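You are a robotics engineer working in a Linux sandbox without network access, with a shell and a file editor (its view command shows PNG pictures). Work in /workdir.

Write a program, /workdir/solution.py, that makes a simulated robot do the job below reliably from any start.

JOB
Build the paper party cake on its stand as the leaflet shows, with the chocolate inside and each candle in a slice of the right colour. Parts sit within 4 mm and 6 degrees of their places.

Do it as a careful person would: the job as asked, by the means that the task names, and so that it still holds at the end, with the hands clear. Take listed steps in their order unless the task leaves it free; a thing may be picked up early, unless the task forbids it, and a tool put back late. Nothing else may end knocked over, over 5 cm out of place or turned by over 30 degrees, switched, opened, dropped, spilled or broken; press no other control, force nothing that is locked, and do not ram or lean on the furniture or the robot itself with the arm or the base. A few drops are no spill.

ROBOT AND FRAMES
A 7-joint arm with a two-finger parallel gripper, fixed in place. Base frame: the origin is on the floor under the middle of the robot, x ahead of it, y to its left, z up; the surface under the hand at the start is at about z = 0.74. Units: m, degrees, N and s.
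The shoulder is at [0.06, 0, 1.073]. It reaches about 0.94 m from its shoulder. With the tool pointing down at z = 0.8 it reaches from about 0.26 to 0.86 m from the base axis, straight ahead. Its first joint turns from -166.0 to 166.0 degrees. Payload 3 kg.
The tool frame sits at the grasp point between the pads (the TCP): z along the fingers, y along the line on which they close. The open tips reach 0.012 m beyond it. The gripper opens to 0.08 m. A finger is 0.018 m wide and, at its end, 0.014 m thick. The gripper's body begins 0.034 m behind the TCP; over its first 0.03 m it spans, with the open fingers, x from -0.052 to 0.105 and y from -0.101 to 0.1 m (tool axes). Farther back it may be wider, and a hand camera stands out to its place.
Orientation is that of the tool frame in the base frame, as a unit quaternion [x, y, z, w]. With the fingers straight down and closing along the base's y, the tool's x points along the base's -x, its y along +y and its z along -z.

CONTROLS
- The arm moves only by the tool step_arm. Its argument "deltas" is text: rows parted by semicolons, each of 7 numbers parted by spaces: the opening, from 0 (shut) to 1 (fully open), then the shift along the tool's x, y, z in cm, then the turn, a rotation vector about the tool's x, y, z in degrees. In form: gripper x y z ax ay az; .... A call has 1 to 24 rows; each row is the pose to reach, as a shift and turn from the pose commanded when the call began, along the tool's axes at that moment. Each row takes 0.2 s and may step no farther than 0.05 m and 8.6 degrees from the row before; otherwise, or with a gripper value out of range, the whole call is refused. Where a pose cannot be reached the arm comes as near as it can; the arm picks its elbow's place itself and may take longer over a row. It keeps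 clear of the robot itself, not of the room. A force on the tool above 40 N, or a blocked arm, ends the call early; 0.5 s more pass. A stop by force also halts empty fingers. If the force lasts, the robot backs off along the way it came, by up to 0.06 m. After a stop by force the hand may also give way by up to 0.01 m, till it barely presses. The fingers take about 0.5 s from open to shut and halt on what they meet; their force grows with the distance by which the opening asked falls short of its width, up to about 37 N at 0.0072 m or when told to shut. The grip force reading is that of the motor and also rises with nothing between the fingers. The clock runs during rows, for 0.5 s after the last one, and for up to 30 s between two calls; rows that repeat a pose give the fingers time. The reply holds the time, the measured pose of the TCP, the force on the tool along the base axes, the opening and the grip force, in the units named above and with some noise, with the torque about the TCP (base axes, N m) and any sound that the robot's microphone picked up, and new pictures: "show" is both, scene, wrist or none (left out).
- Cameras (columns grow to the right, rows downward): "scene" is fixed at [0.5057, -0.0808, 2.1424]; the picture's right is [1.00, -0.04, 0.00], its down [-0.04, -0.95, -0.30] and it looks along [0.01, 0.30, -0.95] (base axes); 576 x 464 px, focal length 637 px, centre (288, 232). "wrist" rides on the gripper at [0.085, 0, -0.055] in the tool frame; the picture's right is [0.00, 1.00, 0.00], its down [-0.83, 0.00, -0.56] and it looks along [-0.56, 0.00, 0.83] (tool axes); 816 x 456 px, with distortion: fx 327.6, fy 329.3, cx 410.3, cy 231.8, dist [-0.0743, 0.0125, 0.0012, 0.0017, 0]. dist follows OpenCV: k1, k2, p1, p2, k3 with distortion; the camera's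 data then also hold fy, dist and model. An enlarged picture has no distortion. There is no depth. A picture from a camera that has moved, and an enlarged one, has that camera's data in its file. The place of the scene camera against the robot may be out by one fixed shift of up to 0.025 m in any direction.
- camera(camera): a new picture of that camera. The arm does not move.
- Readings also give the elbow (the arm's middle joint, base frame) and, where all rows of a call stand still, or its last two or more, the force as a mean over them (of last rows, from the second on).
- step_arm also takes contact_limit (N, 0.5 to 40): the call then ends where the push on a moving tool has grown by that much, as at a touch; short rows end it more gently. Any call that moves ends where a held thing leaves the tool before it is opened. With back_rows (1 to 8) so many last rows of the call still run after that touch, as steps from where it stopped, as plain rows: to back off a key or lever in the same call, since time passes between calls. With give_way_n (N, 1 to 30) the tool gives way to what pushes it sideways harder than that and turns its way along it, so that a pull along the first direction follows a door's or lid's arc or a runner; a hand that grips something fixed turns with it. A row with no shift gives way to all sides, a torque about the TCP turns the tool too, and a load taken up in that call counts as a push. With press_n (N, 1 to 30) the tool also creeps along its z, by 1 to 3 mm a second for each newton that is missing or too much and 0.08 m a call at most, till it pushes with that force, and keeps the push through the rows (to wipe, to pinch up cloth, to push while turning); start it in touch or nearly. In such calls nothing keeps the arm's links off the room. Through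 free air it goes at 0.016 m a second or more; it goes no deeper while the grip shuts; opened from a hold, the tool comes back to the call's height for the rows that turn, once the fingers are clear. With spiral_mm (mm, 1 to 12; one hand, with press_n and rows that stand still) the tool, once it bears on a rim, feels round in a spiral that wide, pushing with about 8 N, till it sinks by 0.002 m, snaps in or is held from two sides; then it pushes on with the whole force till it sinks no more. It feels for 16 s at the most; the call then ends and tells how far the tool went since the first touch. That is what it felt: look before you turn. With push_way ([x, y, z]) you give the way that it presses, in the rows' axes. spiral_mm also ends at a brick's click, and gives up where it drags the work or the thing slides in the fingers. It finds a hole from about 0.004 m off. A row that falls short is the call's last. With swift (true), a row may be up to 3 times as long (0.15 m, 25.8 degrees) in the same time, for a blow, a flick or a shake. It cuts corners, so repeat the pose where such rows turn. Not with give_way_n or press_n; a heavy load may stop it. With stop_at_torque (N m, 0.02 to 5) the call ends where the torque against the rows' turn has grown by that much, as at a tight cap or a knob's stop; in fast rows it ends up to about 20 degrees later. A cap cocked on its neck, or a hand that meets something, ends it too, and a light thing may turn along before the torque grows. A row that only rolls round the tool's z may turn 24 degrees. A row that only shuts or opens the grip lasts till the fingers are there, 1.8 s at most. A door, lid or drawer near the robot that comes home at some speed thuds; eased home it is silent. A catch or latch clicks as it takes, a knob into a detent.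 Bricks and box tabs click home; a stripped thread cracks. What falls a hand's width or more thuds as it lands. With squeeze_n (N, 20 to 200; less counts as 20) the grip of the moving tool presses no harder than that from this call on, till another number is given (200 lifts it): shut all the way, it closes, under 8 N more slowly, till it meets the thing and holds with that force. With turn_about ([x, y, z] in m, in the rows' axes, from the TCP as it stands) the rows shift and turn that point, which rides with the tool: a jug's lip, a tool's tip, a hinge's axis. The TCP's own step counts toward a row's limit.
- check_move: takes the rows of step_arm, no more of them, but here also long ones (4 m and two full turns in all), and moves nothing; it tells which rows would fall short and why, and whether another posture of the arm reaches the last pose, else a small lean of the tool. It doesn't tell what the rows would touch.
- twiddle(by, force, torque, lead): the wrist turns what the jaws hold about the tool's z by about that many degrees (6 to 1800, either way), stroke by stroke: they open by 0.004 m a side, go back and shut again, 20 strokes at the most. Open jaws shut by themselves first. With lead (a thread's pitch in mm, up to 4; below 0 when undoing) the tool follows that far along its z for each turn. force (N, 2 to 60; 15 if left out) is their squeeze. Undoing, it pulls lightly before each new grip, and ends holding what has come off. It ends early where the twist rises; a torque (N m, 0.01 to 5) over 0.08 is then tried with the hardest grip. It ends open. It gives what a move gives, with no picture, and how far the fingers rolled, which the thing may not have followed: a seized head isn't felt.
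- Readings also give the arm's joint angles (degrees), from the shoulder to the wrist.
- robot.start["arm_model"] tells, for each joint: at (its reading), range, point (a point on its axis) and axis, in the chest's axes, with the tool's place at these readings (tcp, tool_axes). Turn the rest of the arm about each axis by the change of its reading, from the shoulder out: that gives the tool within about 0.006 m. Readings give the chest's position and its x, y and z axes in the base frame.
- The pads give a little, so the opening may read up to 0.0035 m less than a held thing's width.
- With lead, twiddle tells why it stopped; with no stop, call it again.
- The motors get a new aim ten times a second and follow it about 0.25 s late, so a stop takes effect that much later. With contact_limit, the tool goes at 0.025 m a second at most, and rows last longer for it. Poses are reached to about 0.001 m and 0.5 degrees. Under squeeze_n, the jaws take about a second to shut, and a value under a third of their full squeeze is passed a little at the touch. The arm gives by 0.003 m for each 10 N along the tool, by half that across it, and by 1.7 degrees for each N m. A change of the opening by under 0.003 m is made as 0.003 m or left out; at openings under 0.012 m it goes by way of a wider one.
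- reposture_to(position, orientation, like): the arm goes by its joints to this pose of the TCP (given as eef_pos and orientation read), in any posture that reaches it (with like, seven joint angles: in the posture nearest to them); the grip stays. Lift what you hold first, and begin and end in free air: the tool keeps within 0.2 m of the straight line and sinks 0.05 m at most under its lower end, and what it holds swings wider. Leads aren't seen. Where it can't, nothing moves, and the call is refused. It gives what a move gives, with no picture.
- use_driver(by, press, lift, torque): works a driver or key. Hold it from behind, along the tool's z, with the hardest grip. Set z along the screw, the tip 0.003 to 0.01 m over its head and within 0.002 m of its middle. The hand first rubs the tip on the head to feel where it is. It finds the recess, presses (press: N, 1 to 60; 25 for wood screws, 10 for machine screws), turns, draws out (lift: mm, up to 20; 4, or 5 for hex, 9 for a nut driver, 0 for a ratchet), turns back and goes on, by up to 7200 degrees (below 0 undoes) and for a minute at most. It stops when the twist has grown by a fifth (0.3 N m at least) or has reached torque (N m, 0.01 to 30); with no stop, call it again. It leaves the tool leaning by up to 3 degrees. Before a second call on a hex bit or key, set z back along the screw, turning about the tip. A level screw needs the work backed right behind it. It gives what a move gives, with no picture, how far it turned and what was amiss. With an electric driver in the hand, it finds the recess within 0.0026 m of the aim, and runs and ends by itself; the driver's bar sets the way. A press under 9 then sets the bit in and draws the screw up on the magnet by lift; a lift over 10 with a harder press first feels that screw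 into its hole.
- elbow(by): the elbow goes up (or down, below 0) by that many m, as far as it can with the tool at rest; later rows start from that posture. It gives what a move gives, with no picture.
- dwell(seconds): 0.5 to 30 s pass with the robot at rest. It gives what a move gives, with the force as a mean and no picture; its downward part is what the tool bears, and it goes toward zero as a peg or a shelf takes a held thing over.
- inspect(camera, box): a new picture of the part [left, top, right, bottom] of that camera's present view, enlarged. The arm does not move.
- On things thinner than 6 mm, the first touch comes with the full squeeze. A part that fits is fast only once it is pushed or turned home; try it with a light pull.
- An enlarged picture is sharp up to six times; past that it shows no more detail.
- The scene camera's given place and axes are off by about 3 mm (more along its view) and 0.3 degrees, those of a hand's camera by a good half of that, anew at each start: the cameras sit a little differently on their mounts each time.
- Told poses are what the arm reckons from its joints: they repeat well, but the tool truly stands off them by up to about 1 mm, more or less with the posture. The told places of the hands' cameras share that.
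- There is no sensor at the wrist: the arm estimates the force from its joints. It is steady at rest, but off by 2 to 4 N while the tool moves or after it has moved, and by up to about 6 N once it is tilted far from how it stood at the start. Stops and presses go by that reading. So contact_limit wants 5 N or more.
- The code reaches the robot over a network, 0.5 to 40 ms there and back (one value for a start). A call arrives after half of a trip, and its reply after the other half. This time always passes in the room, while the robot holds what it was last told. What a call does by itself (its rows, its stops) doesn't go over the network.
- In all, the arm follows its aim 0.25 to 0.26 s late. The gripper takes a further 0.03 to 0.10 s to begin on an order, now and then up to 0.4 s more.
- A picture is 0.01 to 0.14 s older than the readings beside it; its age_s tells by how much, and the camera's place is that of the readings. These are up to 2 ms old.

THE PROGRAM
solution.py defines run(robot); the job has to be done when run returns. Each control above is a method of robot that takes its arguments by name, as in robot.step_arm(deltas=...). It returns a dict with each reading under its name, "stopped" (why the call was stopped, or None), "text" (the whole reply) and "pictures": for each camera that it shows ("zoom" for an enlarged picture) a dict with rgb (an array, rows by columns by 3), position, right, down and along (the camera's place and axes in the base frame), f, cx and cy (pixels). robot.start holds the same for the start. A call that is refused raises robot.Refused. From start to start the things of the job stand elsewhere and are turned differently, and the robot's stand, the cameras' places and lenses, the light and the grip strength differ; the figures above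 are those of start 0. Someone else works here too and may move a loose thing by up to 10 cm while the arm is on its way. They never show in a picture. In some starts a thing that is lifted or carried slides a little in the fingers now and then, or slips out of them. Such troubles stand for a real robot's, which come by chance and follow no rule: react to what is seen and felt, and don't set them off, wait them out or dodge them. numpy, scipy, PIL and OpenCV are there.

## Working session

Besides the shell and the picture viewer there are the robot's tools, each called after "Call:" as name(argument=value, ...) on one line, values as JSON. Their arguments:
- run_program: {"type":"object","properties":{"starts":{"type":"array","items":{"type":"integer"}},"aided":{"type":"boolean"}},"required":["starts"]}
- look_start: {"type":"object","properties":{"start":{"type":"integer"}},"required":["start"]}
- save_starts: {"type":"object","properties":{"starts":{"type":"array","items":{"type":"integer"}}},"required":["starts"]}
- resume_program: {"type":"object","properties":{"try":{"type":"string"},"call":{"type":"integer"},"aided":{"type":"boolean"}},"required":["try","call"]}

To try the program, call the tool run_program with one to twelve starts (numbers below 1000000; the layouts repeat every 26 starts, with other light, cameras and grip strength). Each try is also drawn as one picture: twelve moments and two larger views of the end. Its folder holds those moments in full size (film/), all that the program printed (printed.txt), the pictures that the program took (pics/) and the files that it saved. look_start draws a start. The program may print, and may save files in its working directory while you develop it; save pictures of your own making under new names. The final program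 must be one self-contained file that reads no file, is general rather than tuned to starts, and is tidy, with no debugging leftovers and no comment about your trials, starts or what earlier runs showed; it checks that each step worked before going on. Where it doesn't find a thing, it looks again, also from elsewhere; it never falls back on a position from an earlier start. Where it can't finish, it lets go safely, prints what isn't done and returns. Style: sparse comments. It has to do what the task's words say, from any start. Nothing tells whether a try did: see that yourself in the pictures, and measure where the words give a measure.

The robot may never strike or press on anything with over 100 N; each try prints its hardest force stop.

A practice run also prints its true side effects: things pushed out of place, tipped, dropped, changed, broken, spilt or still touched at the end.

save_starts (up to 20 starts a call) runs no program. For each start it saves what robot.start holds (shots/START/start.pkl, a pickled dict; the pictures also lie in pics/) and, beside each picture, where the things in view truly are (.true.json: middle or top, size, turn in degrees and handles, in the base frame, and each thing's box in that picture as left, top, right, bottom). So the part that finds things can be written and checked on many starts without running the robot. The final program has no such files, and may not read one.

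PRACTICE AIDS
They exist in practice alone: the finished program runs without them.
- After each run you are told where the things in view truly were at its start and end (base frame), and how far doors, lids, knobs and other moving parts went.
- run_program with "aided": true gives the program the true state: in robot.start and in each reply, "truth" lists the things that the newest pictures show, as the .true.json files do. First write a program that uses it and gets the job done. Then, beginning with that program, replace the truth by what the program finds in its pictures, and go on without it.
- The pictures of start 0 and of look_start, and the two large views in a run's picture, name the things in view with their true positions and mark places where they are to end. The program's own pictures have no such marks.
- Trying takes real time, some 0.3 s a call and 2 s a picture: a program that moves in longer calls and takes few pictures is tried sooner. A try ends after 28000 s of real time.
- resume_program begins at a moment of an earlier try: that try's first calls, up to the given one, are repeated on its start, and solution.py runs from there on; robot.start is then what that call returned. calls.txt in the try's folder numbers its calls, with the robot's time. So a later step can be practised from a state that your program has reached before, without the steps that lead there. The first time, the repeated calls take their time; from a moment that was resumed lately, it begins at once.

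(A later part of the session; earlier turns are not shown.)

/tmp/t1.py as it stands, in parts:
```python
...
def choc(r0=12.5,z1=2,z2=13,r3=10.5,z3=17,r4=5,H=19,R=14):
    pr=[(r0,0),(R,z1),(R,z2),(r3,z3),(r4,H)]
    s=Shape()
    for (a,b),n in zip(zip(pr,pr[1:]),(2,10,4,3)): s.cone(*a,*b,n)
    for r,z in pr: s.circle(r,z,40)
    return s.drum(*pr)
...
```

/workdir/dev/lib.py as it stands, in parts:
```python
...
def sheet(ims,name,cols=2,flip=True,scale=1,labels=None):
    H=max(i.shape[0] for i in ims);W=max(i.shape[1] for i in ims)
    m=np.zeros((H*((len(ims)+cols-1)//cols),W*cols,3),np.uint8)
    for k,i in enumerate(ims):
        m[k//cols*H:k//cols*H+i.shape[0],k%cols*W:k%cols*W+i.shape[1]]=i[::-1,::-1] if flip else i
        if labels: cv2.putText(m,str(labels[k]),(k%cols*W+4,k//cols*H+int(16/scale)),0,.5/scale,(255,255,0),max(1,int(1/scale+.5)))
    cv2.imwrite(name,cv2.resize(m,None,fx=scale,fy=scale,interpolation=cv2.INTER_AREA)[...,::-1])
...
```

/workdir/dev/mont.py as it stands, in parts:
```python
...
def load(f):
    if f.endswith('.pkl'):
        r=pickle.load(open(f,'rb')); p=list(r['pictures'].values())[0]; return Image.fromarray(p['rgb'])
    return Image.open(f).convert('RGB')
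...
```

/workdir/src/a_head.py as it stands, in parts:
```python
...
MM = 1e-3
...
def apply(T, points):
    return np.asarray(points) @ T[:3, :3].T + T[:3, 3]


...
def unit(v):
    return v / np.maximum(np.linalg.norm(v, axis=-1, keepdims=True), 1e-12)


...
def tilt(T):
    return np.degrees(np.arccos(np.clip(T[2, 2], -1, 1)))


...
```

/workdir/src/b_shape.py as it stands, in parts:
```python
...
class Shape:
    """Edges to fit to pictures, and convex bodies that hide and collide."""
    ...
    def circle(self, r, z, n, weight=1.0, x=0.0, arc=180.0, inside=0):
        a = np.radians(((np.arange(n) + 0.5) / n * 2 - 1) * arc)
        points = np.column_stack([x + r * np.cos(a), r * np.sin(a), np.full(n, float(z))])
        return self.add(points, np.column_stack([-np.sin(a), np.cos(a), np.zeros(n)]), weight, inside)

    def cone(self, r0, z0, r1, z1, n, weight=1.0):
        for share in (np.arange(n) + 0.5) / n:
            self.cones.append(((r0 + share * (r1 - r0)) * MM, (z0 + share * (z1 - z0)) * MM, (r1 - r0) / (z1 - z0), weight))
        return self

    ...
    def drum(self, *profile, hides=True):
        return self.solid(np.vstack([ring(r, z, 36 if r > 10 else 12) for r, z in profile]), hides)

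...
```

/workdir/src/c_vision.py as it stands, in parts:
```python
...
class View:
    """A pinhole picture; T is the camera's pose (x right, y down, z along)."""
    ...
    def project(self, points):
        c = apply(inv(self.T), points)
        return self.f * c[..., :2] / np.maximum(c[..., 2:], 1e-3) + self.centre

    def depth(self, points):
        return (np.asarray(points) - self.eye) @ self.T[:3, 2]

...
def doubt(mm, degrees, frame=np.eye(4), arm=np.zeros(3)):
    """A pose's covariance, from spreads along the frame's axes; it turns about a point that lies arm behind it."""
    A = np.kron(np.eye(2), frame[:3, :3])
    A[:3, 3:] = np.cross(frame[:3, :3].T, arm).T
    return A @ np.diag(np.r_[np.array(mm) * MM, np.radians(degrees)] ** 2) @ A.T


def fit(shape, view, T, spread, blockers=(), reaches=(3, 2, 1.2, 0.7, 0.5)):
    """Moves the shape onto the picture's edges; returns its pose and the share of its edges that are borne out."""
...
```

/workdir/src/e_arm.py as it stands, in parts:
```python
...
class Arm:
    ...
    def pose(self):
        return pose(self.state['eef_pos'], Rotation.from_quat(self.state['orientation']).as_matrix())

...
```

```bash
cd /workdir && cat src/f_table.py; cat dev/survey_run.py dev/lib.py
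```

```text
# ---------------------------------------------------------------- what is where

BORNE_OUT = 0.6


class Thing:
    def __init__(self, kind, colour='', T=None):
        self.kind, self.colour, self.T = kind, colour, T
        self.seat = None  # its place in the cake, once it is there

    def __str__(self):
        return f'{self.colour} {self.kind.name}'.replace('gold candle', 'yellow candle')

    @property
    def hulls(self):
        return [apply(self.T, hull) for hull in self.kind.shape.hulls]

    @property
    def corners(self):
        return apply(self.T, self.kind.shape.corners)

    @property
    def solids(self):
        return self.kind.shape.solids_at(self.T)


class Table:
    """Finds the things, keeps their places, and moves the hand among them."""

    def __init__(self, arm):
        self.arm = arm
        self.stand, self.mat, self.leaflet = Thing(STAND), Thing(MAT), Thing(LEAFLET)
        self.fixtures = [self.stand, self.mat, self.leaflet]
        self.parts = [Thing(kind, colour) for kind, colour, count in STEPS for _ in range(count)]
        self.held = self.in_hand = None
        self.gains = 1.0

    def things(self, but=()):
        return [thing for thing in self.fixtures + self.parts
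                if thing.T is not None and thing is not self.held and thing not in but]

    def blockers(self, *but):
        return [planes for thing in self.things(but) for planes in thing.solids]

    def relief(self, *but):
        return Relief(self.mat.T, [hull for thing in self.things(but) for hull in thing.hulls])

    def missing(self):
        return [part for part in self.parts if part.T is None]

    # -- moving about

    def body_room(self, relief, poses):
        twists = self.arm.posture(poses)[2] + self.arm.twist_middle
        wrists = poses @ np.array([turn('z', 180 - twist) for twist in twists])
        return np.minimum(relief.room(poses, BODY_SKIN), relief.room(wrists, WRIST_SKIN))

    def awkwardness(self, relief, poses, opening):
        """A cost for standing in each pose, infinite where the hand would touch something or can't get."""
        cost = self.arm.strain(poses)
        able = np.isfinite(cost)
        if able.any():
            tips = relief.room(poses[able], finger_skin(opening)) < 0.8 * MM
            body = self.body_room(relief, poses[able])
            cost[able] += np.where(tips[Relief.TIGHT] | (body[Relief.FAIR] < 3 * MM), np.inf,
                                   4 * tips[Relief.FAIR] + tips[Relief.WIDE] + 3 * (body[Relief.WIDE] < 8 * MM))
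        return cost

    def route(self, relief, goal):
        """Straight up, across as low as is safe, and straight down."""
        start = self.arm.aim
        load = finger_skin(max(self.arm.opening, self.arm.grip * WIDEST))
        if self.held:
            load = np.vstack([load, apply(self.in_hand, self.held.kind.skin)])
        lowest = min(apply(T, load)[:, 2].min() - T[2, 3] for T in (start, goal))
        least = max(min(start[2, 3], goal[2, 3]), self.mat.T[2, 3] + 0.052 - lowest)
        hub = pose(apply(self.mat.T, (0, -0.14, 0))) @ turn('z', heading(self.mat.T[:3, 1])) @ DOWN
        for corners in ([start, goal], [start, hub, goal]):
            for height in least + np.r_[0:0.06:0.01, 0.06:0.32:0.02]:
                tops = [shifted(T, UP * max(height - T[2, 3], 0)) for T in corners]
                across = tops[:1] + [T for A, B in zip(tops, tops[1:]) for T in self.arm.between(A, B)]
                checked = np.array([T for A, B in zip(across, across[1:]) for T in self.arm.between(A, B, 0.012)] + tops)
                if (np.isfinite(self.arm.strain(checked, slack=1)).all()
                        and relief.room(checked, load)[Relief.WIDE].min() > 7 * MM
                        and self.body_room(relief, checked)[Relief.WIDE].min() > 8 * MM):
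                    return self.arm.between(start, tops[0], 0.02) + across + tops[-1:] + self.arm.between(
                        tops[-1], goal, 0.02) + [goal]
        return None

    def run_path(self, path):
        stopped = self.arm.follow(path)
        if stopped:
            raise Setback(f'the move was stopped: {stopped}')
        self.arm.raise_elbow()

    def travel(self, goal):
        path = self.route(self.relief(), goal)
        if path is None:
            raise Setback('no clear way')
        self.run_path(path)

    def view_from_near(self, point, distance, aside=0, slope=65):
        """Takes the camera where it sees the point, as nearly as it can from the asked side and slope."""
        outward = heading(point - self.arm.shoulder)
        options = np.array(list(itertools.product(range(-180, 180, 15), (0, -10, 10, -20), (1, 1.2, 1.5))))
        poses = np.array([self.arm.facing(point, distance * far, outward + aside + bearing, slope + steeper)
                          for bearing, steeper, far in options])
        relief = self.relief()
        cost = np.abs(options - (0, 0, 1)) @ (1 / 15, 1 / 6, 10) + self.awkwardness(relief, poses, WIDEST)
        for k in np.argsort(cost)[:12]:
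            if np.isfinite(cost[k]) and (path := self.route(relief, poses[k])):
                self.run_path(path)
                return True
        return False

    # -- the fixed things

    def stand_spots(self, view):
        level = pose(self.arm.shoulder * (1, 1, 0) + UP * (TABLE_HEIGHT + MAT_THICKNESS + PLATE))
        found = spots(view, colour_masks(view)['pale'], level, (0.9, 0.9), COLOURS['pale'][3], 0.3)
        return [spot for spot in found if 0.35 < np.linalg.norm(spot - level[:3, 3]) < 0.85][:3]

    def spot_stand(self, view, spot):
        guesses = search(STAND.shape, view, [pose(spot) @ turn('z', a) for a in range(0, 60, 4)], 0.045, 2.5 * MM)
        return max((fit(STAND.shape, view, T, doubt((4, 4, 6), (1, 1, 3)), reaches=(6, 4, 3, 2, 1.2, 0.7))
                    for T in guesses[:3]), key=lambda result: result[1])

    def find_stand(self):
        arm, pictures = self.arm, self.arm.robot.start['pictures']
        hints = [spot for name in ('wrist', 'scene') for spot in self.stand_spots(View(pictures[name]))]
        ahead = heading(arm.pose[:3, 3] - arm.shoulder)
        hints += [flat(ahead + a) * 0.65 + UP * TABLE_HEIGHT for a in (0, 40, -40, 80, -80)]
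        for hint in hints:
            goal = arm.facing(hint, 0.42, heading(hint - arm.shoulder), 56)
            goal[2, 3] = max(goal[2, 3], TABLE_HEIGHT + 0.31)
            if not np.isfinite(arm.strain(goal[None])[0]):
                continue
            arm.raise_elbow()
            arm.move(goal, 0.03)
            view = arm.look()
            for spot in self.stand_spots(view):
                T, share = self.spot_stand(view, spot)
                if share > BORNE_OUT:
                    self.stand.T = level(T)
                    return view
        raise Stuck('the stand was not found')

    def lay_out(self, view):
        """Takes the mat's turn and the light's tint from a picture of the stand."""
        floor = lookup(view.rgb, view.project(apply(self.stand.T, ring(20, 0, 40) * MM))[None])[0]
        tint = np.median(floor, axis=0)
        self.gains = STAND_TINT * tint.mean() / tint
        mask = colour_masks(view, self.gains)['mat'].astype(np.float32)
        (x0, y0, _), (x1, y1, _) = MAT.shape.corners.min(0), MAT.shape.corners.max(0)
        grid = cuboid(np.linspace(x0, x1, 40), np.linspace(y0, y1, 20), [-PLATE])
        self.stand.T = max((self.stand.T @ turn('z', a) for a in range(0, 360, 60)), key=lambda T: lookup(
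            mask, view.project(apply(T, grid))[None], cv2.BORDER_CONSTANT).mean())
        self.mat.T = self.stand.T @ pose(-UP * PLATE)
        self.fixtures.append(Thing(OTHER_WORK, T=self.mat.T))

    def find_leaflet(self, view):
        behind = self.mat.T @ pose((0.05, 0.2, -MAT_THICKNESS))
        guesses = search(LEAFLET.shape, view, [behind @ turn('z', a) for a in range(-45, 46, 2)], 0.16, 4 * MM)
        T, share = max((fit(LEAFLET.shape, view, T, doubt((10, 10, 2), (0.5, 0.2, 3)), reaches=(8, 5, 3, 2, 1))
                        for T in guesses[:5]), key=lambda result: result[1])
        if share > 0.5:
            self.leaflet.T = T
        else:
            self.fixtures += [Thing(LEAFLET, T=self.mat.T @ pose((x, 0.115, -MAT_THICKNESS))) for x in (-0.05, 0.2)]

    def calibrate(self):
        """Finds how the camera really sits on the hand, from views of the stand from all round."""
        rows, misses = [np.eye(12)[6:] / np.repeat((3 * MM, np.radians(0.3)), 3)[:, None]], [np.zeros(6)]
        scale = np.repeat((0.4 * MM, np.radians(0.12)), 3)
        for aside, slope in ((0, 50), (-50, 85), (-95, 60), (45, 55), (100, 85), (170, 70)):
            if not self.view_from_near(self.stand.T[:3, 3], 0.27, aside, slope):
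                continue
            view = self.arm.look(self.stand.corners)
            T, share = self.spot_stand(view, self.stand.T[:3, 3])
            T = T @ turn('z', -60 * round(heading((inv(self.stand.T) @ T)[:2, 0]) / 60))
            if share > BORNE_OUT:
                T, _ = fit(STAND.shape, view, T, doubt((9, 9, 9), (3, 3, 3)), reaches=(1, 0.7, 0.5))
                R = view.T[:3, :3]
                moves = np.block([[R, np.cross(R.T, T[:3, 3] - view.eye).T], [np.zeros((3, 3)), R]])
                rows.append(np.hstack([np.eye(6), -moves]) / scale[:, None])
                misses.append(difference(self.stand.T, T) / scale)
        if len(rows) < 4:
            raise Stuck('the stand was seen too seldom to set the camera by')
        rows.append(np.eye(12)[3:5] / np.radians(0.05))
        x = np.linalg.lstsq(np.vstack(rows), np.concatenate(misses + [np.zeros(2)]), rcond=None)[0]
        self.stand.T = level(nudged(self.stand.T, x[:6]))
        self.mat.T = self.stand.T @ pose(-UP * PLATE)
        self.arm.fix = nudged(np.eye(4), x[6:])

    # -- the loose parts

    def rests(self, kind, eye, spot):
        """Poses in which a part may stand on that line of sight: on the mat, on the table, or across the mat's edge."""
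        frame = self.mat.T
        middle = eye + (spot - eye) * (frame[2, 3] + 0.6 * kind.height - eye[2]) / (spot[2] - eye[2])
        place = apply(inv(frame), middle)[:2]
        beyond = np.r_[place - MAT.shape.corners.max(0)[:2], MAT.shape.corners.min(0)[:2] - place]
        ways = [(np.eye(4), 0.0)] * int(beyond.max() < 0.02) + [(np.eye(4), -MAT_THICKNESS)] * int(beyond.max() > -0.01)
        if not kind.housed:
            ways += [(turn('z', 90 * k) @ turn('y', lean), -MAT_THICKNESS)
                     for k in range(4) if abs(beyond[k]) < 0.045 for lean in (12, 24)]
        poses = []
        for lean, ground in ways:
            for yaw in range(0, kind.period, 10) if kind.period and not kind.housed else [0]:
                T = lean @ turn('z', yaw)
                foot = place - T[:2, 2] * 0.6 * kind.height
                poses.append(frame @ shifted(T, (*foot, ground - apply(T, kind.shape.corners)[:, 2].min())))
        return poses

    def locate(self, kind, view, spot):
        shape, blockers = kind.housed or kind.shape, self.blockers()
        near = [planes for thing in self.things() if np.linalg.norm(thing.T[:3, 3] - spot) < 0.15 for planes in thing.solids]
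        guesses = search(shape, view, self.rests(kind, view.eye, spot), 0.03, 1.5 * MM, near)
        results = [fit(shape, view, T, doubt((3, 3, 3), (6, 6, 6)) if tilt(T) > 1 else doubt((3, 3, 1), (1.5, 1.5, 6)), blockers)
                   for T in guesses[:4]]
        return (*max(results, key=lambda result: result[1]), kind)

    def coverage(self, view, mask, kind, T):
        """How much of the part's outline the mask fills."""
        inside = view.silhouette([apply(T, hull) for hull in kind.shape.hulls]) > 0
        return (mask & inside).sum() / max(inside.sum(), 1)

    def scan(self):
        """Looks closely at each patch of colour that might be a missing part."""
        wide = self.arm.look()
        masks = colour_masks(wide, self.gains)
        frame = self.mat.T @ pose((0, -0.02, 0.025))
        for colour in ('pink', 'brown', 'white', 'blue', 'gold', 'teal'):
            def unexplained():
                known = wide.silhouette([hull for thing in self.things([self.mat]) for hull in thing.hulls])
                return cv2.dilate(known, np.ones((5, 5), np.uint8)) == 0

            kinds = [kind for kind, shade, _ in STEPS if shade == colour]
            for spot in spots(wide, masks[colour] & unexplained(), frame, (0.5, 0.28), COLOURS[colour][3], 0.12)[:10]:
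                wanted = [part for part in self.missing() if part.colour == colour]
                pixel = wide.project(spot[None])
                if (not wanted or unit(spot - wide.eye)[2] > -0.62 or not wide.shows(pixel, 25)[0]
                        or not lookup(unexplained().astype(np.uint8), pixel[None])[0, 0]):
                    continue
                view = self.arm.look(spot + cuboid((-45, 45), (-45, 45), (-25, 35)) * MM)
                T, share, kind = max((self.locate(kind, view, spot) for kind in kinds), key=lambda result: result[1])
                wanted = [part for part in wanted if part.kind is kind]
                if wanted and share > BORNE_OUT and self.coverage(wide, masks[colour], kind, T) > 0.12:
                    wanted[0].T = T
                    if kind.housed and not any(t.kind is HOLDER and apart(t.T, T) < 0.02 for t in self.fixtures):
                        self.fixtures.append(Thing(HOLDER, T=level(T)))

    def survey(self, first=None):
        """Looks about, and again from other sides, until no part is missing."""
        points = [apply(self.mat.T, (x, -0.03, 0)) for x in (0.26, 0, -0.26)]
        if first is not None:
            points = [first] + sorted(points, key=lambda point: np.linalg.norm(point - first))
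        for aside in (0, 60, -60):
            for point in points:
                if self.missing() and self.view_from_near(point, 0.34, aside, 65):
                    self.scan()

    def get_bearings(self):
        view = self.find_stand()
        self.lay_out(view)
        self.find_leaflet(view)
        self.calibrate()
        self.survey()


import pickle,time
class Tap:
    """records every reply"""
    def __init__(s,robot): s.r=robot; s.start=robot.start; s.Refused=robot.Refused; s.log=[]
    def __getattr__(s,name):
        def f(**kw):
            r=getattr(s.r,name)(**kw); q=dict(r)
            if q.get('pictures'): q['pictures']={c:dict(p,rgb=cv2.imencode('.png',p['rgb'])[1]) for c,p in q['pictures'].items()}
            s.log.append((name,kw,q)); return r
        return f
def run(robot):
    global MOST_CALLS
    MOST_CALLS=150
    np.set_printoptions(precision=4,suppress=True,linewidth=200)
    tap=Tap(robot); t=time.process_time(); table=Table(Arm(tap))
    try:
        table.get_bearings()
        print('fix',table.arm.fix[:3,3]/MM,np.degrees(rotvec(table.arm.fix)),'stand',table.stand.T[:3,3],heading(table.stand.T[:3,0]),'gains',table.gains)
        print('leaflet',None if table.leaflet.T is None else (inv(table.mat.T)@table.leaflet.T)[:3,3])
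        print('missing',[str(p) for p in table.missing()],'calls',table.arm.calls,'cpu',time.process_time()-t)
    finally:
        pickle.dump(dict(start=robot.start,log=tap.log),open('log.pkl','wb'))
        pickle.dump(dict(fix=table.arm.fix,gains=table.gains,things=[(x.kind.name,x.colour,x.T) for x in table.fixtures+table.parts]),open('world.pkl','wb'))
import sys,pickle,json,glob,time,os
os.environ.setdefault('OMP_NUM_THREADS','1')
for f in sorted(glob.glob('/workdir/src/*.py')): exec(compile(open(f).read(),f,'exec'))
np.set_printoptions(precision=3,suppress=True,linewidth=200)
def V(f,fix=np.eye(4)):
    if f.endswith('.pkl'):
        r=pickle.load(open(f,'rb')); return View(list(r['pictures'].values())[0],fix)
    p=json.load(open(f[:-4]+'.json')); p['rgb']=cv2.imread(f)[...,::-1]; return View(p,fix)
def start(k): return pickle.load(open(f'/workdir/shots/{k}/start.pkl','rb'))
def truth(k): return json.load(open(f'/workdir/shots/{k}/pics/000_scene.true.json'))['things']
def draw(view,items,blockers=(),im=None,r=20):
    im=view.rgb.copy() if im is None else im
    for shape,T in items:
        e=find_edges(view,shape,T,0.6*MM,blockers)
        if e is None: continue
        for p,t,o in zip(view.project(apply(T,e['local'])),e['trust'],e['offset']):
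            cv2.circle(im,(int(p[0]*16),int(p[1]*16)),r,(0,0,255) if t>0.3 and abs(o)<max(1.2,.3*MM*e['scale']) else (255,0,0),-1,cv2.LINE_AA,4)
    return im
def sheet(ims,name,cols=2,flip=True,scale=1,labels=None):
    H=max(i.shape[0] for i in ims);W=max(i.shape[1] for i in ims)
    m=np.zeros((H*((len(ims)+cols-1)//cols),W*cols,3),np.uint8)
    for k,i in enumerate(ims):
        m[k//cols*H:k//cols*H+i.shape[0],k%cols*W:k%cols*W+i.shape[1]]=i[::-1,::-1] if flip else i
        if labels: cv2.putText(m,str(labels[k]),(k%cols*W+4,k//cols*H+int(16/scale)),0,.5/scale,(255,255,0),max(1,int(1/scale+.5)))
    cv2.imwrite(name,cv2.resize(m,None,fx=scale,fy=scale,interpolation=cv2.INTER_AREA)[...,::-1])
PAL=dict(pink=(255,120,200),brown=(140,70,20),teal=(0,255,255),gold=(255,220,0),white=(255,255,255),blue=(0,0,255),pale=(120,255,120),mat=(20,60,50))
def paint(view):
    im=np.zeros_like(view.rgb)
    for n,m in list(colour_masks(view).items())[::-1]: im[m]=PAL[n]
    return im
class Ended(Exception): pass
class Replay:
    """gives back the recorded replies in order"""
    class Refused(Exception): pass
    def __init__(s,d):
        L=pickle.load(open(d+'/log.pkl','rb')); s.start=L['start']; s.log=L['log']; s.k=0
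    def reply(s,k):
        r=dict(s.log[k][2])
        if r.get('pictures'): r['pictures']={c:dict(p,rgb=cv2.imdecode(p['rgb'],1)) for c,p in r['pictures'].items()}
        return r
    def __getattr__(s,name):
        def f(**kw):
            if s.k>=len(s.log) or s.log[s.k][0]!=name: raise Ended(f'call {s.k} {name}')
            s.k+=1; return s.reply(s.k-1)
        return f
NAMES={'cake slice box':'slice','paper candle':'candle','round tier box':'round tier box','foil-wrapped chocolate':'chocolate','round tier lid':'lid','small top tier':'top tier'}
KINDS={k.name:k for k in (STAND,HOLDER,LEAFLET,MAT,OTHER_WORK,SLICE,BOX,CHOCOLATE,LID,TOP,STAR,CANDLE)}
def middle(kind,T):
    c=kind.shape.corners; return apply(T,(c.min(0)+c.max(0))/2)
def rundir(k,pat='01[0-2]'): return sorted(glob.glob(f'/workdir/runs/{pat}_start{k}'))[-1]
```

View /workdir/start0/pics/000_wrist.png

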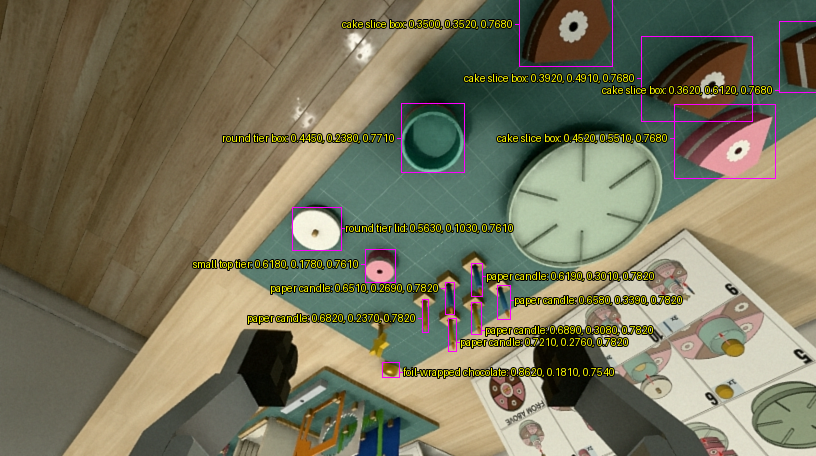

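```bash
cd /workdir && ls; ls dev runs | head -80; cat /tmp/t5.py; python3 -c "
import json
for t in json.load(open('shots/0/pics/000_scene.true.json'))['things']: print(t)
" | cut -c1-260
```

```text
build.sh
dev
pics
runs
shots
solution.py
src
start0
dev:
base.py
dims.py
lib.py
mont.py
old_explore.py
ortho.py
survey_run.py

runs:
003_start0
004_start0
005_start9
006_start17
007_start0
008_start0
009_start0
010_start0
010_start2
011_start1
011_start10
011_start11
011_start12
011_start13
011_start3
011_start4
011_start5
011_start6
011_start7
011_start8
011_start9
exec(open('/workdir/dev/lib.py').read())
for k in map(int,sys.argv[1:]):
    W=pickle.load(open(rundir(k)+'/world.pkl','rb')); out=[]
    for t in truth(k):
        if t['name'] not in NAMES: continue
        kind=KINDS[NAMES[t['name']]]
        T,c=min(((T,c) for n,c,T in W['things'] if n==kind.name and T is not None),key=lambda x:np.linalg.norm(middle(kind,x[0])-t['centre']))
        e=(middle(kind,T)-t['centre'])/MM; dy=wrap(heading(T[:3,0])-t['yaw']+90) if kind is SLICE else 0
        if np.linalg.norm(e)>2 or abs(tilt(T)-t['tilt'])>1.5 or abs(dy)>1.5 or t['tilt']>2: out.append(f"{c} {kind.name} e={e.round(1)} tilt {tilt(T):.0f}/{t['tilt']} yaw {dy:.1f}")
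    print(k,*out,sep=' | ')
    L=pickle.load(open(rundir(k)+'/log.pkl','rb'))['log']
    if '-' : print('    j3 max',max(abs(r['joint angles'][2]) for n,kw,r in L if 'joint angles' in r),[n for n,kw,r in L if n=='elbow'],''.join(c[0] for n,c,T in sorted((x for x in W['things'] if x[0]=='candle'),key=lambda x:tuple(np.round(apply(inv(W['things'][1][2]),x[2][:3,3])[:2]*50)))))
{'name': 'cake slice box', 'centre': [0.452, 0.551, 0.768], 'size': [0.073, 0.052, 0.038], 'yaw': -45.0, 'tilt': 0, 'foot_top_z': [0.749, 0.787], 'box': [243, 145, 271, 177]}
{'name': 'paper candle', 'centre': [0.658, 0.339, 0.782], 'size': [0.007, 0.007, 0.066], 'yaw': -45.0, 'tilt': 0, 'foot_top_z': [0.749, 0.815]}
{'name': 'cake slice box', 'centre': [0.35, 0.352, 0.768], 'size': [0.073, 0.052, 0.038], 'yaw': -25.0, 'tilt': 0, 'foot_top_z': [0.749, 0.787]}
{'name': 'paper candle', 'centre': [0.689, 0.308, 0.782], 'size': [0.007, 0.007, 0.066], 'yaw': -45.0, 'tilt': 0, 'foot_top_z': [0.749, 0.815]}
{'name': 'cake slice box', 'centre': [0.186, 0.607, 0.768], 'size': [0.073, 0.052, 0.038], 'yaw': 160.0, 'tilt': 0, 'foot_top_z': [0.749, 0.787], 'box': [134, 127, 165, 155]}
{'name': 'paper candle', 'centre': [0.651, 0.269, 0.782], 'size': [0.007, 0.007, 0.066], 'yaw': -45.0, 'tilt': 0, 'foot_top_z': [0.749, 0.815]}
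{'name': 'cake slice box', 'centre': [0.392, 0.491, 0.768], 'size': [0.073, 0.052, 0.038], 'yaw': -45.0, 'tilt': 0, 'foot_top_z': [0.749, 0.787], 'box': [217, 170, 246, 194]}
{'name': 'paper candle', 'centre': [0.721, 0.276, 0.782], 'size': [0.007, 0.007, 0.066], 'yaw': -45.0, 'tilt': 0, 'foot_top_z': [0.749, 0.815]}
{'name': 'cake slice box', 'centre': [0.287, 0.538, 0.768], 'size': [0.073, 0.052, 0.038], 'yaw': -139.0, 'tilt': 0, 'foot_top_z': [0.749, 0.787], 'box': [172, 148, 202, 180]}
{'name': 'paper candle', 'centre': [0.619, 0.301, 0.782], 'size': [0.007, 0.007, 0.066], 'yaw': -45.0, 'tilt': 0, 'foot_top_z': [0.749, 0.815]}
{'name': 'cake slice box', 'centre': [0.362, 0.612, 0.768], 'size': [0.073, 0.052, 0.038], 'yaw': -79.0, 'tilt': 0, 'foot_top_z': [0.749, 0.787], 'box': [209, 121, 234, 155]}
{'name': 'paper candle', 'centre': [0.682, 0.237, 0.782], 'size': [0.007, 0.007, 0.066], 'yaw': -45.0, 'tilt': 0, 'foot_top_z': [0.749, 0.815]}
{'name': 'round tier box', 'centre': [0.445, 0.238, 0.771], 'size': [0.058, 0.058, 0.044], 'yaw': 75.0, 'tilt': 0, 'foot_top_z': [0.749, 0.793], 'box': [260, 275, 273, 303]}
{'name': 'foil-wrapped chocolate', 'centre': [0.862, 0.181, 0.754], 'size': [0.028, 0.028, 0.019], 'yaw': 7.0, 'tilt': 27, 'foot_top_z': [0.736, 0.771], 'box': [442, 303, 456, 316]}
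{'name': 'round tier lid', 'centre': [0.563, 0.103, 0.761], 'size': [0.058, 0.058, 0.024], 'yaw': -33.0, 'tilt': 0, 'foot_top_z': [0.749, 0.773], 'box': [302, 336, 329, 363]}
{'name': 'small top tier', 'centre': [0.618, 0.178, 0.761], 'size': [0.036, 0.036, 0.024], 'yaw': -128.0, 'tilt': 0, 'foot_top_z': [0.749, 0.773], 'box': [331, 305, 348, 323]}
```

```bash
cd /workdir && cat > /tmp/t7.py <<'E'
exec(open('/workdir/dev/lib.py').read())
D=pickle.load(open('/tmp/choc.pkl','rb'))
ims=[];lab=[]
for k,(d,T,t) in sorted(D.items()):
    v=View.__new__(View); v.__dict__.update(d); v.blurs={}
    p=v.project(np.array([t['centre']]))[0]; s=int(v.f/v.depth(t['centre'])*0.024)
    im=cv2.getRectSubPix(v.rgb,(2*s,2*s),tuple(map(float,p)))
    ims.append(cv2.resize(im,(260,260),interpolation=cv2.INTER_CUBIC)); lab.append(f"{k} t{t['tilt']} s{np.degrees(np.arcsin(-unit(np.array(t['centre'])-v.eye)[2])):.0f}")
    print(k,t['centre'],t['size'],t['foot_top_z'],t['tilt'])
sheet(ims,'/tmp/a.png',cols=5,labels=lab)
E
python3 /tmp/t7.py
```

```text
0 [0.862, 0.181, 0.754] [0.028, 0.028, 0.019] [0.736, 0.771] 27
1 [0.783, 0.214, 0.758] [0.028, 0.028, 0.019] [0.749, 0.768] 0
2 [0.614, 0.621, 0.758] [0.028, 0.028, 0.019] [0.749, 0.768] 0
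3 [0.742, 0.255, 0.758] [0.028, 0.028, 0.019] [0.749, 0.768] 0
4 [0.778, 0.29, 0.758] [0.028, 0.028, 0.019] [0.749, 0.768] 0
5 [0.781, 0.343, 0.758] [0.028, 0.028, 0.019] [0.749, 0.768] 0
6 [0.911, 0.058, 0.758] [0.028, 0.028, 0.019] [0.749, 0.768] 0
7 [0.826, 0.119, 0.758] [0.028, 0.028, 0.019] [0.749, 0.768] 0
8 [0.853, 0.25, 0.758] [0.028, 0.028, 0.019] [0.749, 0.768] 0
9 [0.742, 0.255, 0.758] [0.028, 0.028, 0.019] [0.749, 0.768] 0
10 [0.85, 0.116, 0.758] [0.028, 0.028, 0.019] [0.749, 0.768] 0
11 [0.884, 0.184, 0.758] [0.028, 0.028, 0.019] [0.749, 0.768] 0
12 [0.782, 0.201, 0.758] [0.028, 0.028, 0.019] [0.749, 0.768] 0
13 [0.775, 0.214, 0.758] [0.028, 0.028, 0.019] [0.749, 0.768] 0
```

View /tmp/a.png

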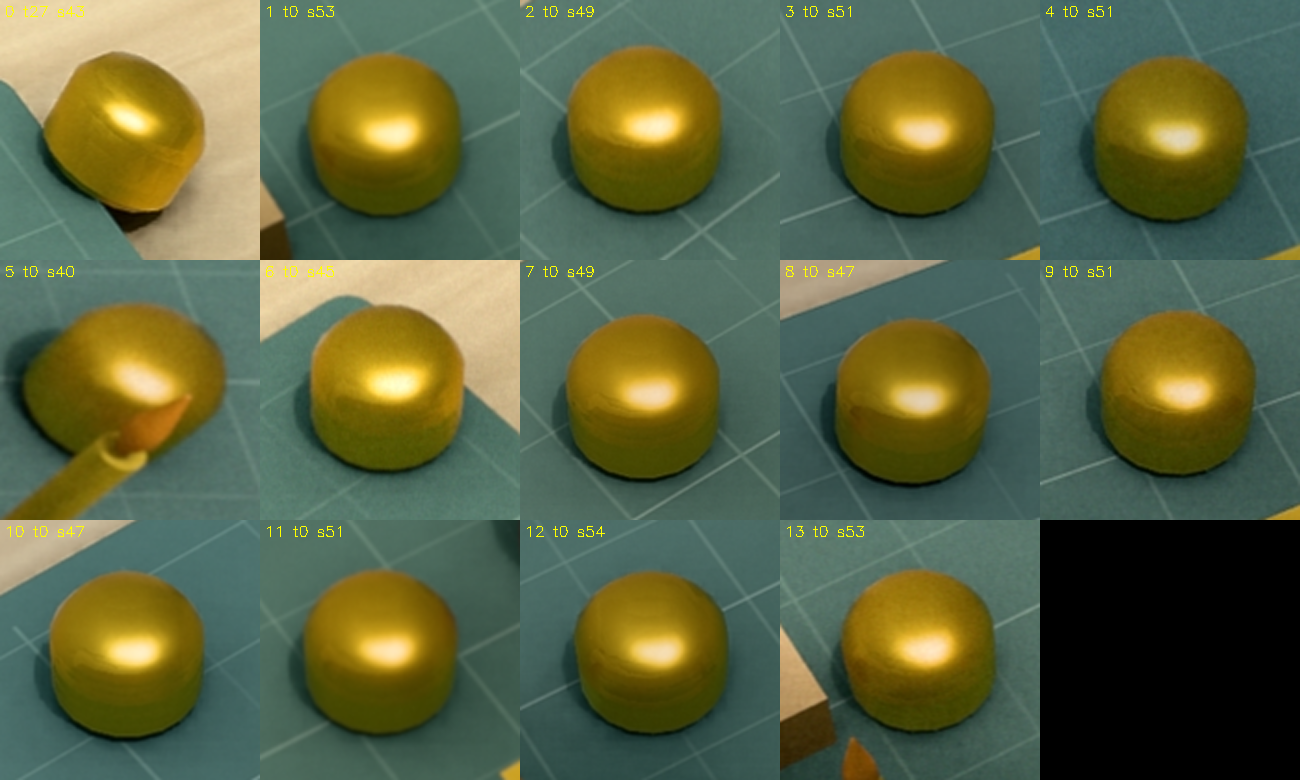

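```bash
cd /workdir && cat > /tmp/t8.py <<'E'
exec(open('/workdir/dev/lib.py').read())
from scipy.optimize import minimize
D=pickle.load(open('/tmp/choc.pkl','rb'))
VS=[]
for k,(d,T,t) in sorted(D.items()):
    v=View.__new__(View); v.__dict__.update(d); v.blurs={}
    if t['tilt']==0: T=pose((T[0,3],T[1,3],0.7492))
    VS.append((k,v,T,t))
def shape_of(x):
    prof=((x[0],0),(x[1],x[2]),(x[3],x[4]),(x[5],x[6]),(x[7],x[8]))
    s=Shape(smooth=True)
    for (r0,z0),(r1,z1),n in zip(prof[1:],prof[2:],(10,4,3)): s.cone(r0,z0,r1,z1,n)
    for r,z in prof: s.circle(r,z,48,0.7)
    return s.drum(*prof)
def ev(x,show=False):
    s=shape_of(x); out=[]
    for k,v,T,t in VS:
        T2,sh=fit(s,v,T,doubt((3,3,1.0),(1,1,1) if t['tilt']==0 else (8,8,8)))
        out.append(sh)
        if show: print(k,round(sh,2),((apply(T2,(0,0,.0095))-t['centre'])/MM).round(1),round(tilt(T2),1))
    return -np.mean(out)
rng=np.random.default_rng(0)
x=np.array([13.8,14,1,14,11,11.5,15.5,5,18.5]); f=ev(x); print(f)
t0=time.time()
while time.time()-t0<200:
    y=x+rng.normal(size=9)*np.array([.2,.15,.3,.2,.6,.5,.5,.8,.4])*(rng.random(9)<.35)
    if y[2]<0.2: continue
    g=ev(y)
    if g<f: x,f=y,g
print(x,f); ev(x,True)
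E
python3 /tmp/t8.py
```

```text
-0.805443059230797
[13.595 13.786  0.319 13.876 10.817 11.737 14.573  2.388 19.258] -0.8983598758935497
0 0.92 [ 3.3 -0.1 -0.6] 25.1
1 0.97 [0.8 1.3 0.4] 0.2
2 0.97 [0.9 2.6 0.5] 0.0
3 0.98 [ 1.6 -0.9  1.1] 0.1
4 0.97 [ 0.6 -0.   0.2] 0.1
5 0.85 [3.5 1.  0.5] 0.2
6 0.87 [2.1 0.6 1.3] 0.3
7 0.95 [0.3 1.3 0.7] 0.3
8 0.97 [ 0.2 -0.5  0.2] 0.2
9 0.3 [  5.1 -67.6   0.9] 0.3
10 0.95 [0.3 0.6 1.4] 0.2
11 0.96 [1.6 2.2 0.1] 0.2
12 0.97 [1.3 0.1 1. ] 0.4
13 0.96 [ 1.9 -1.1  1. ] 0.2
```

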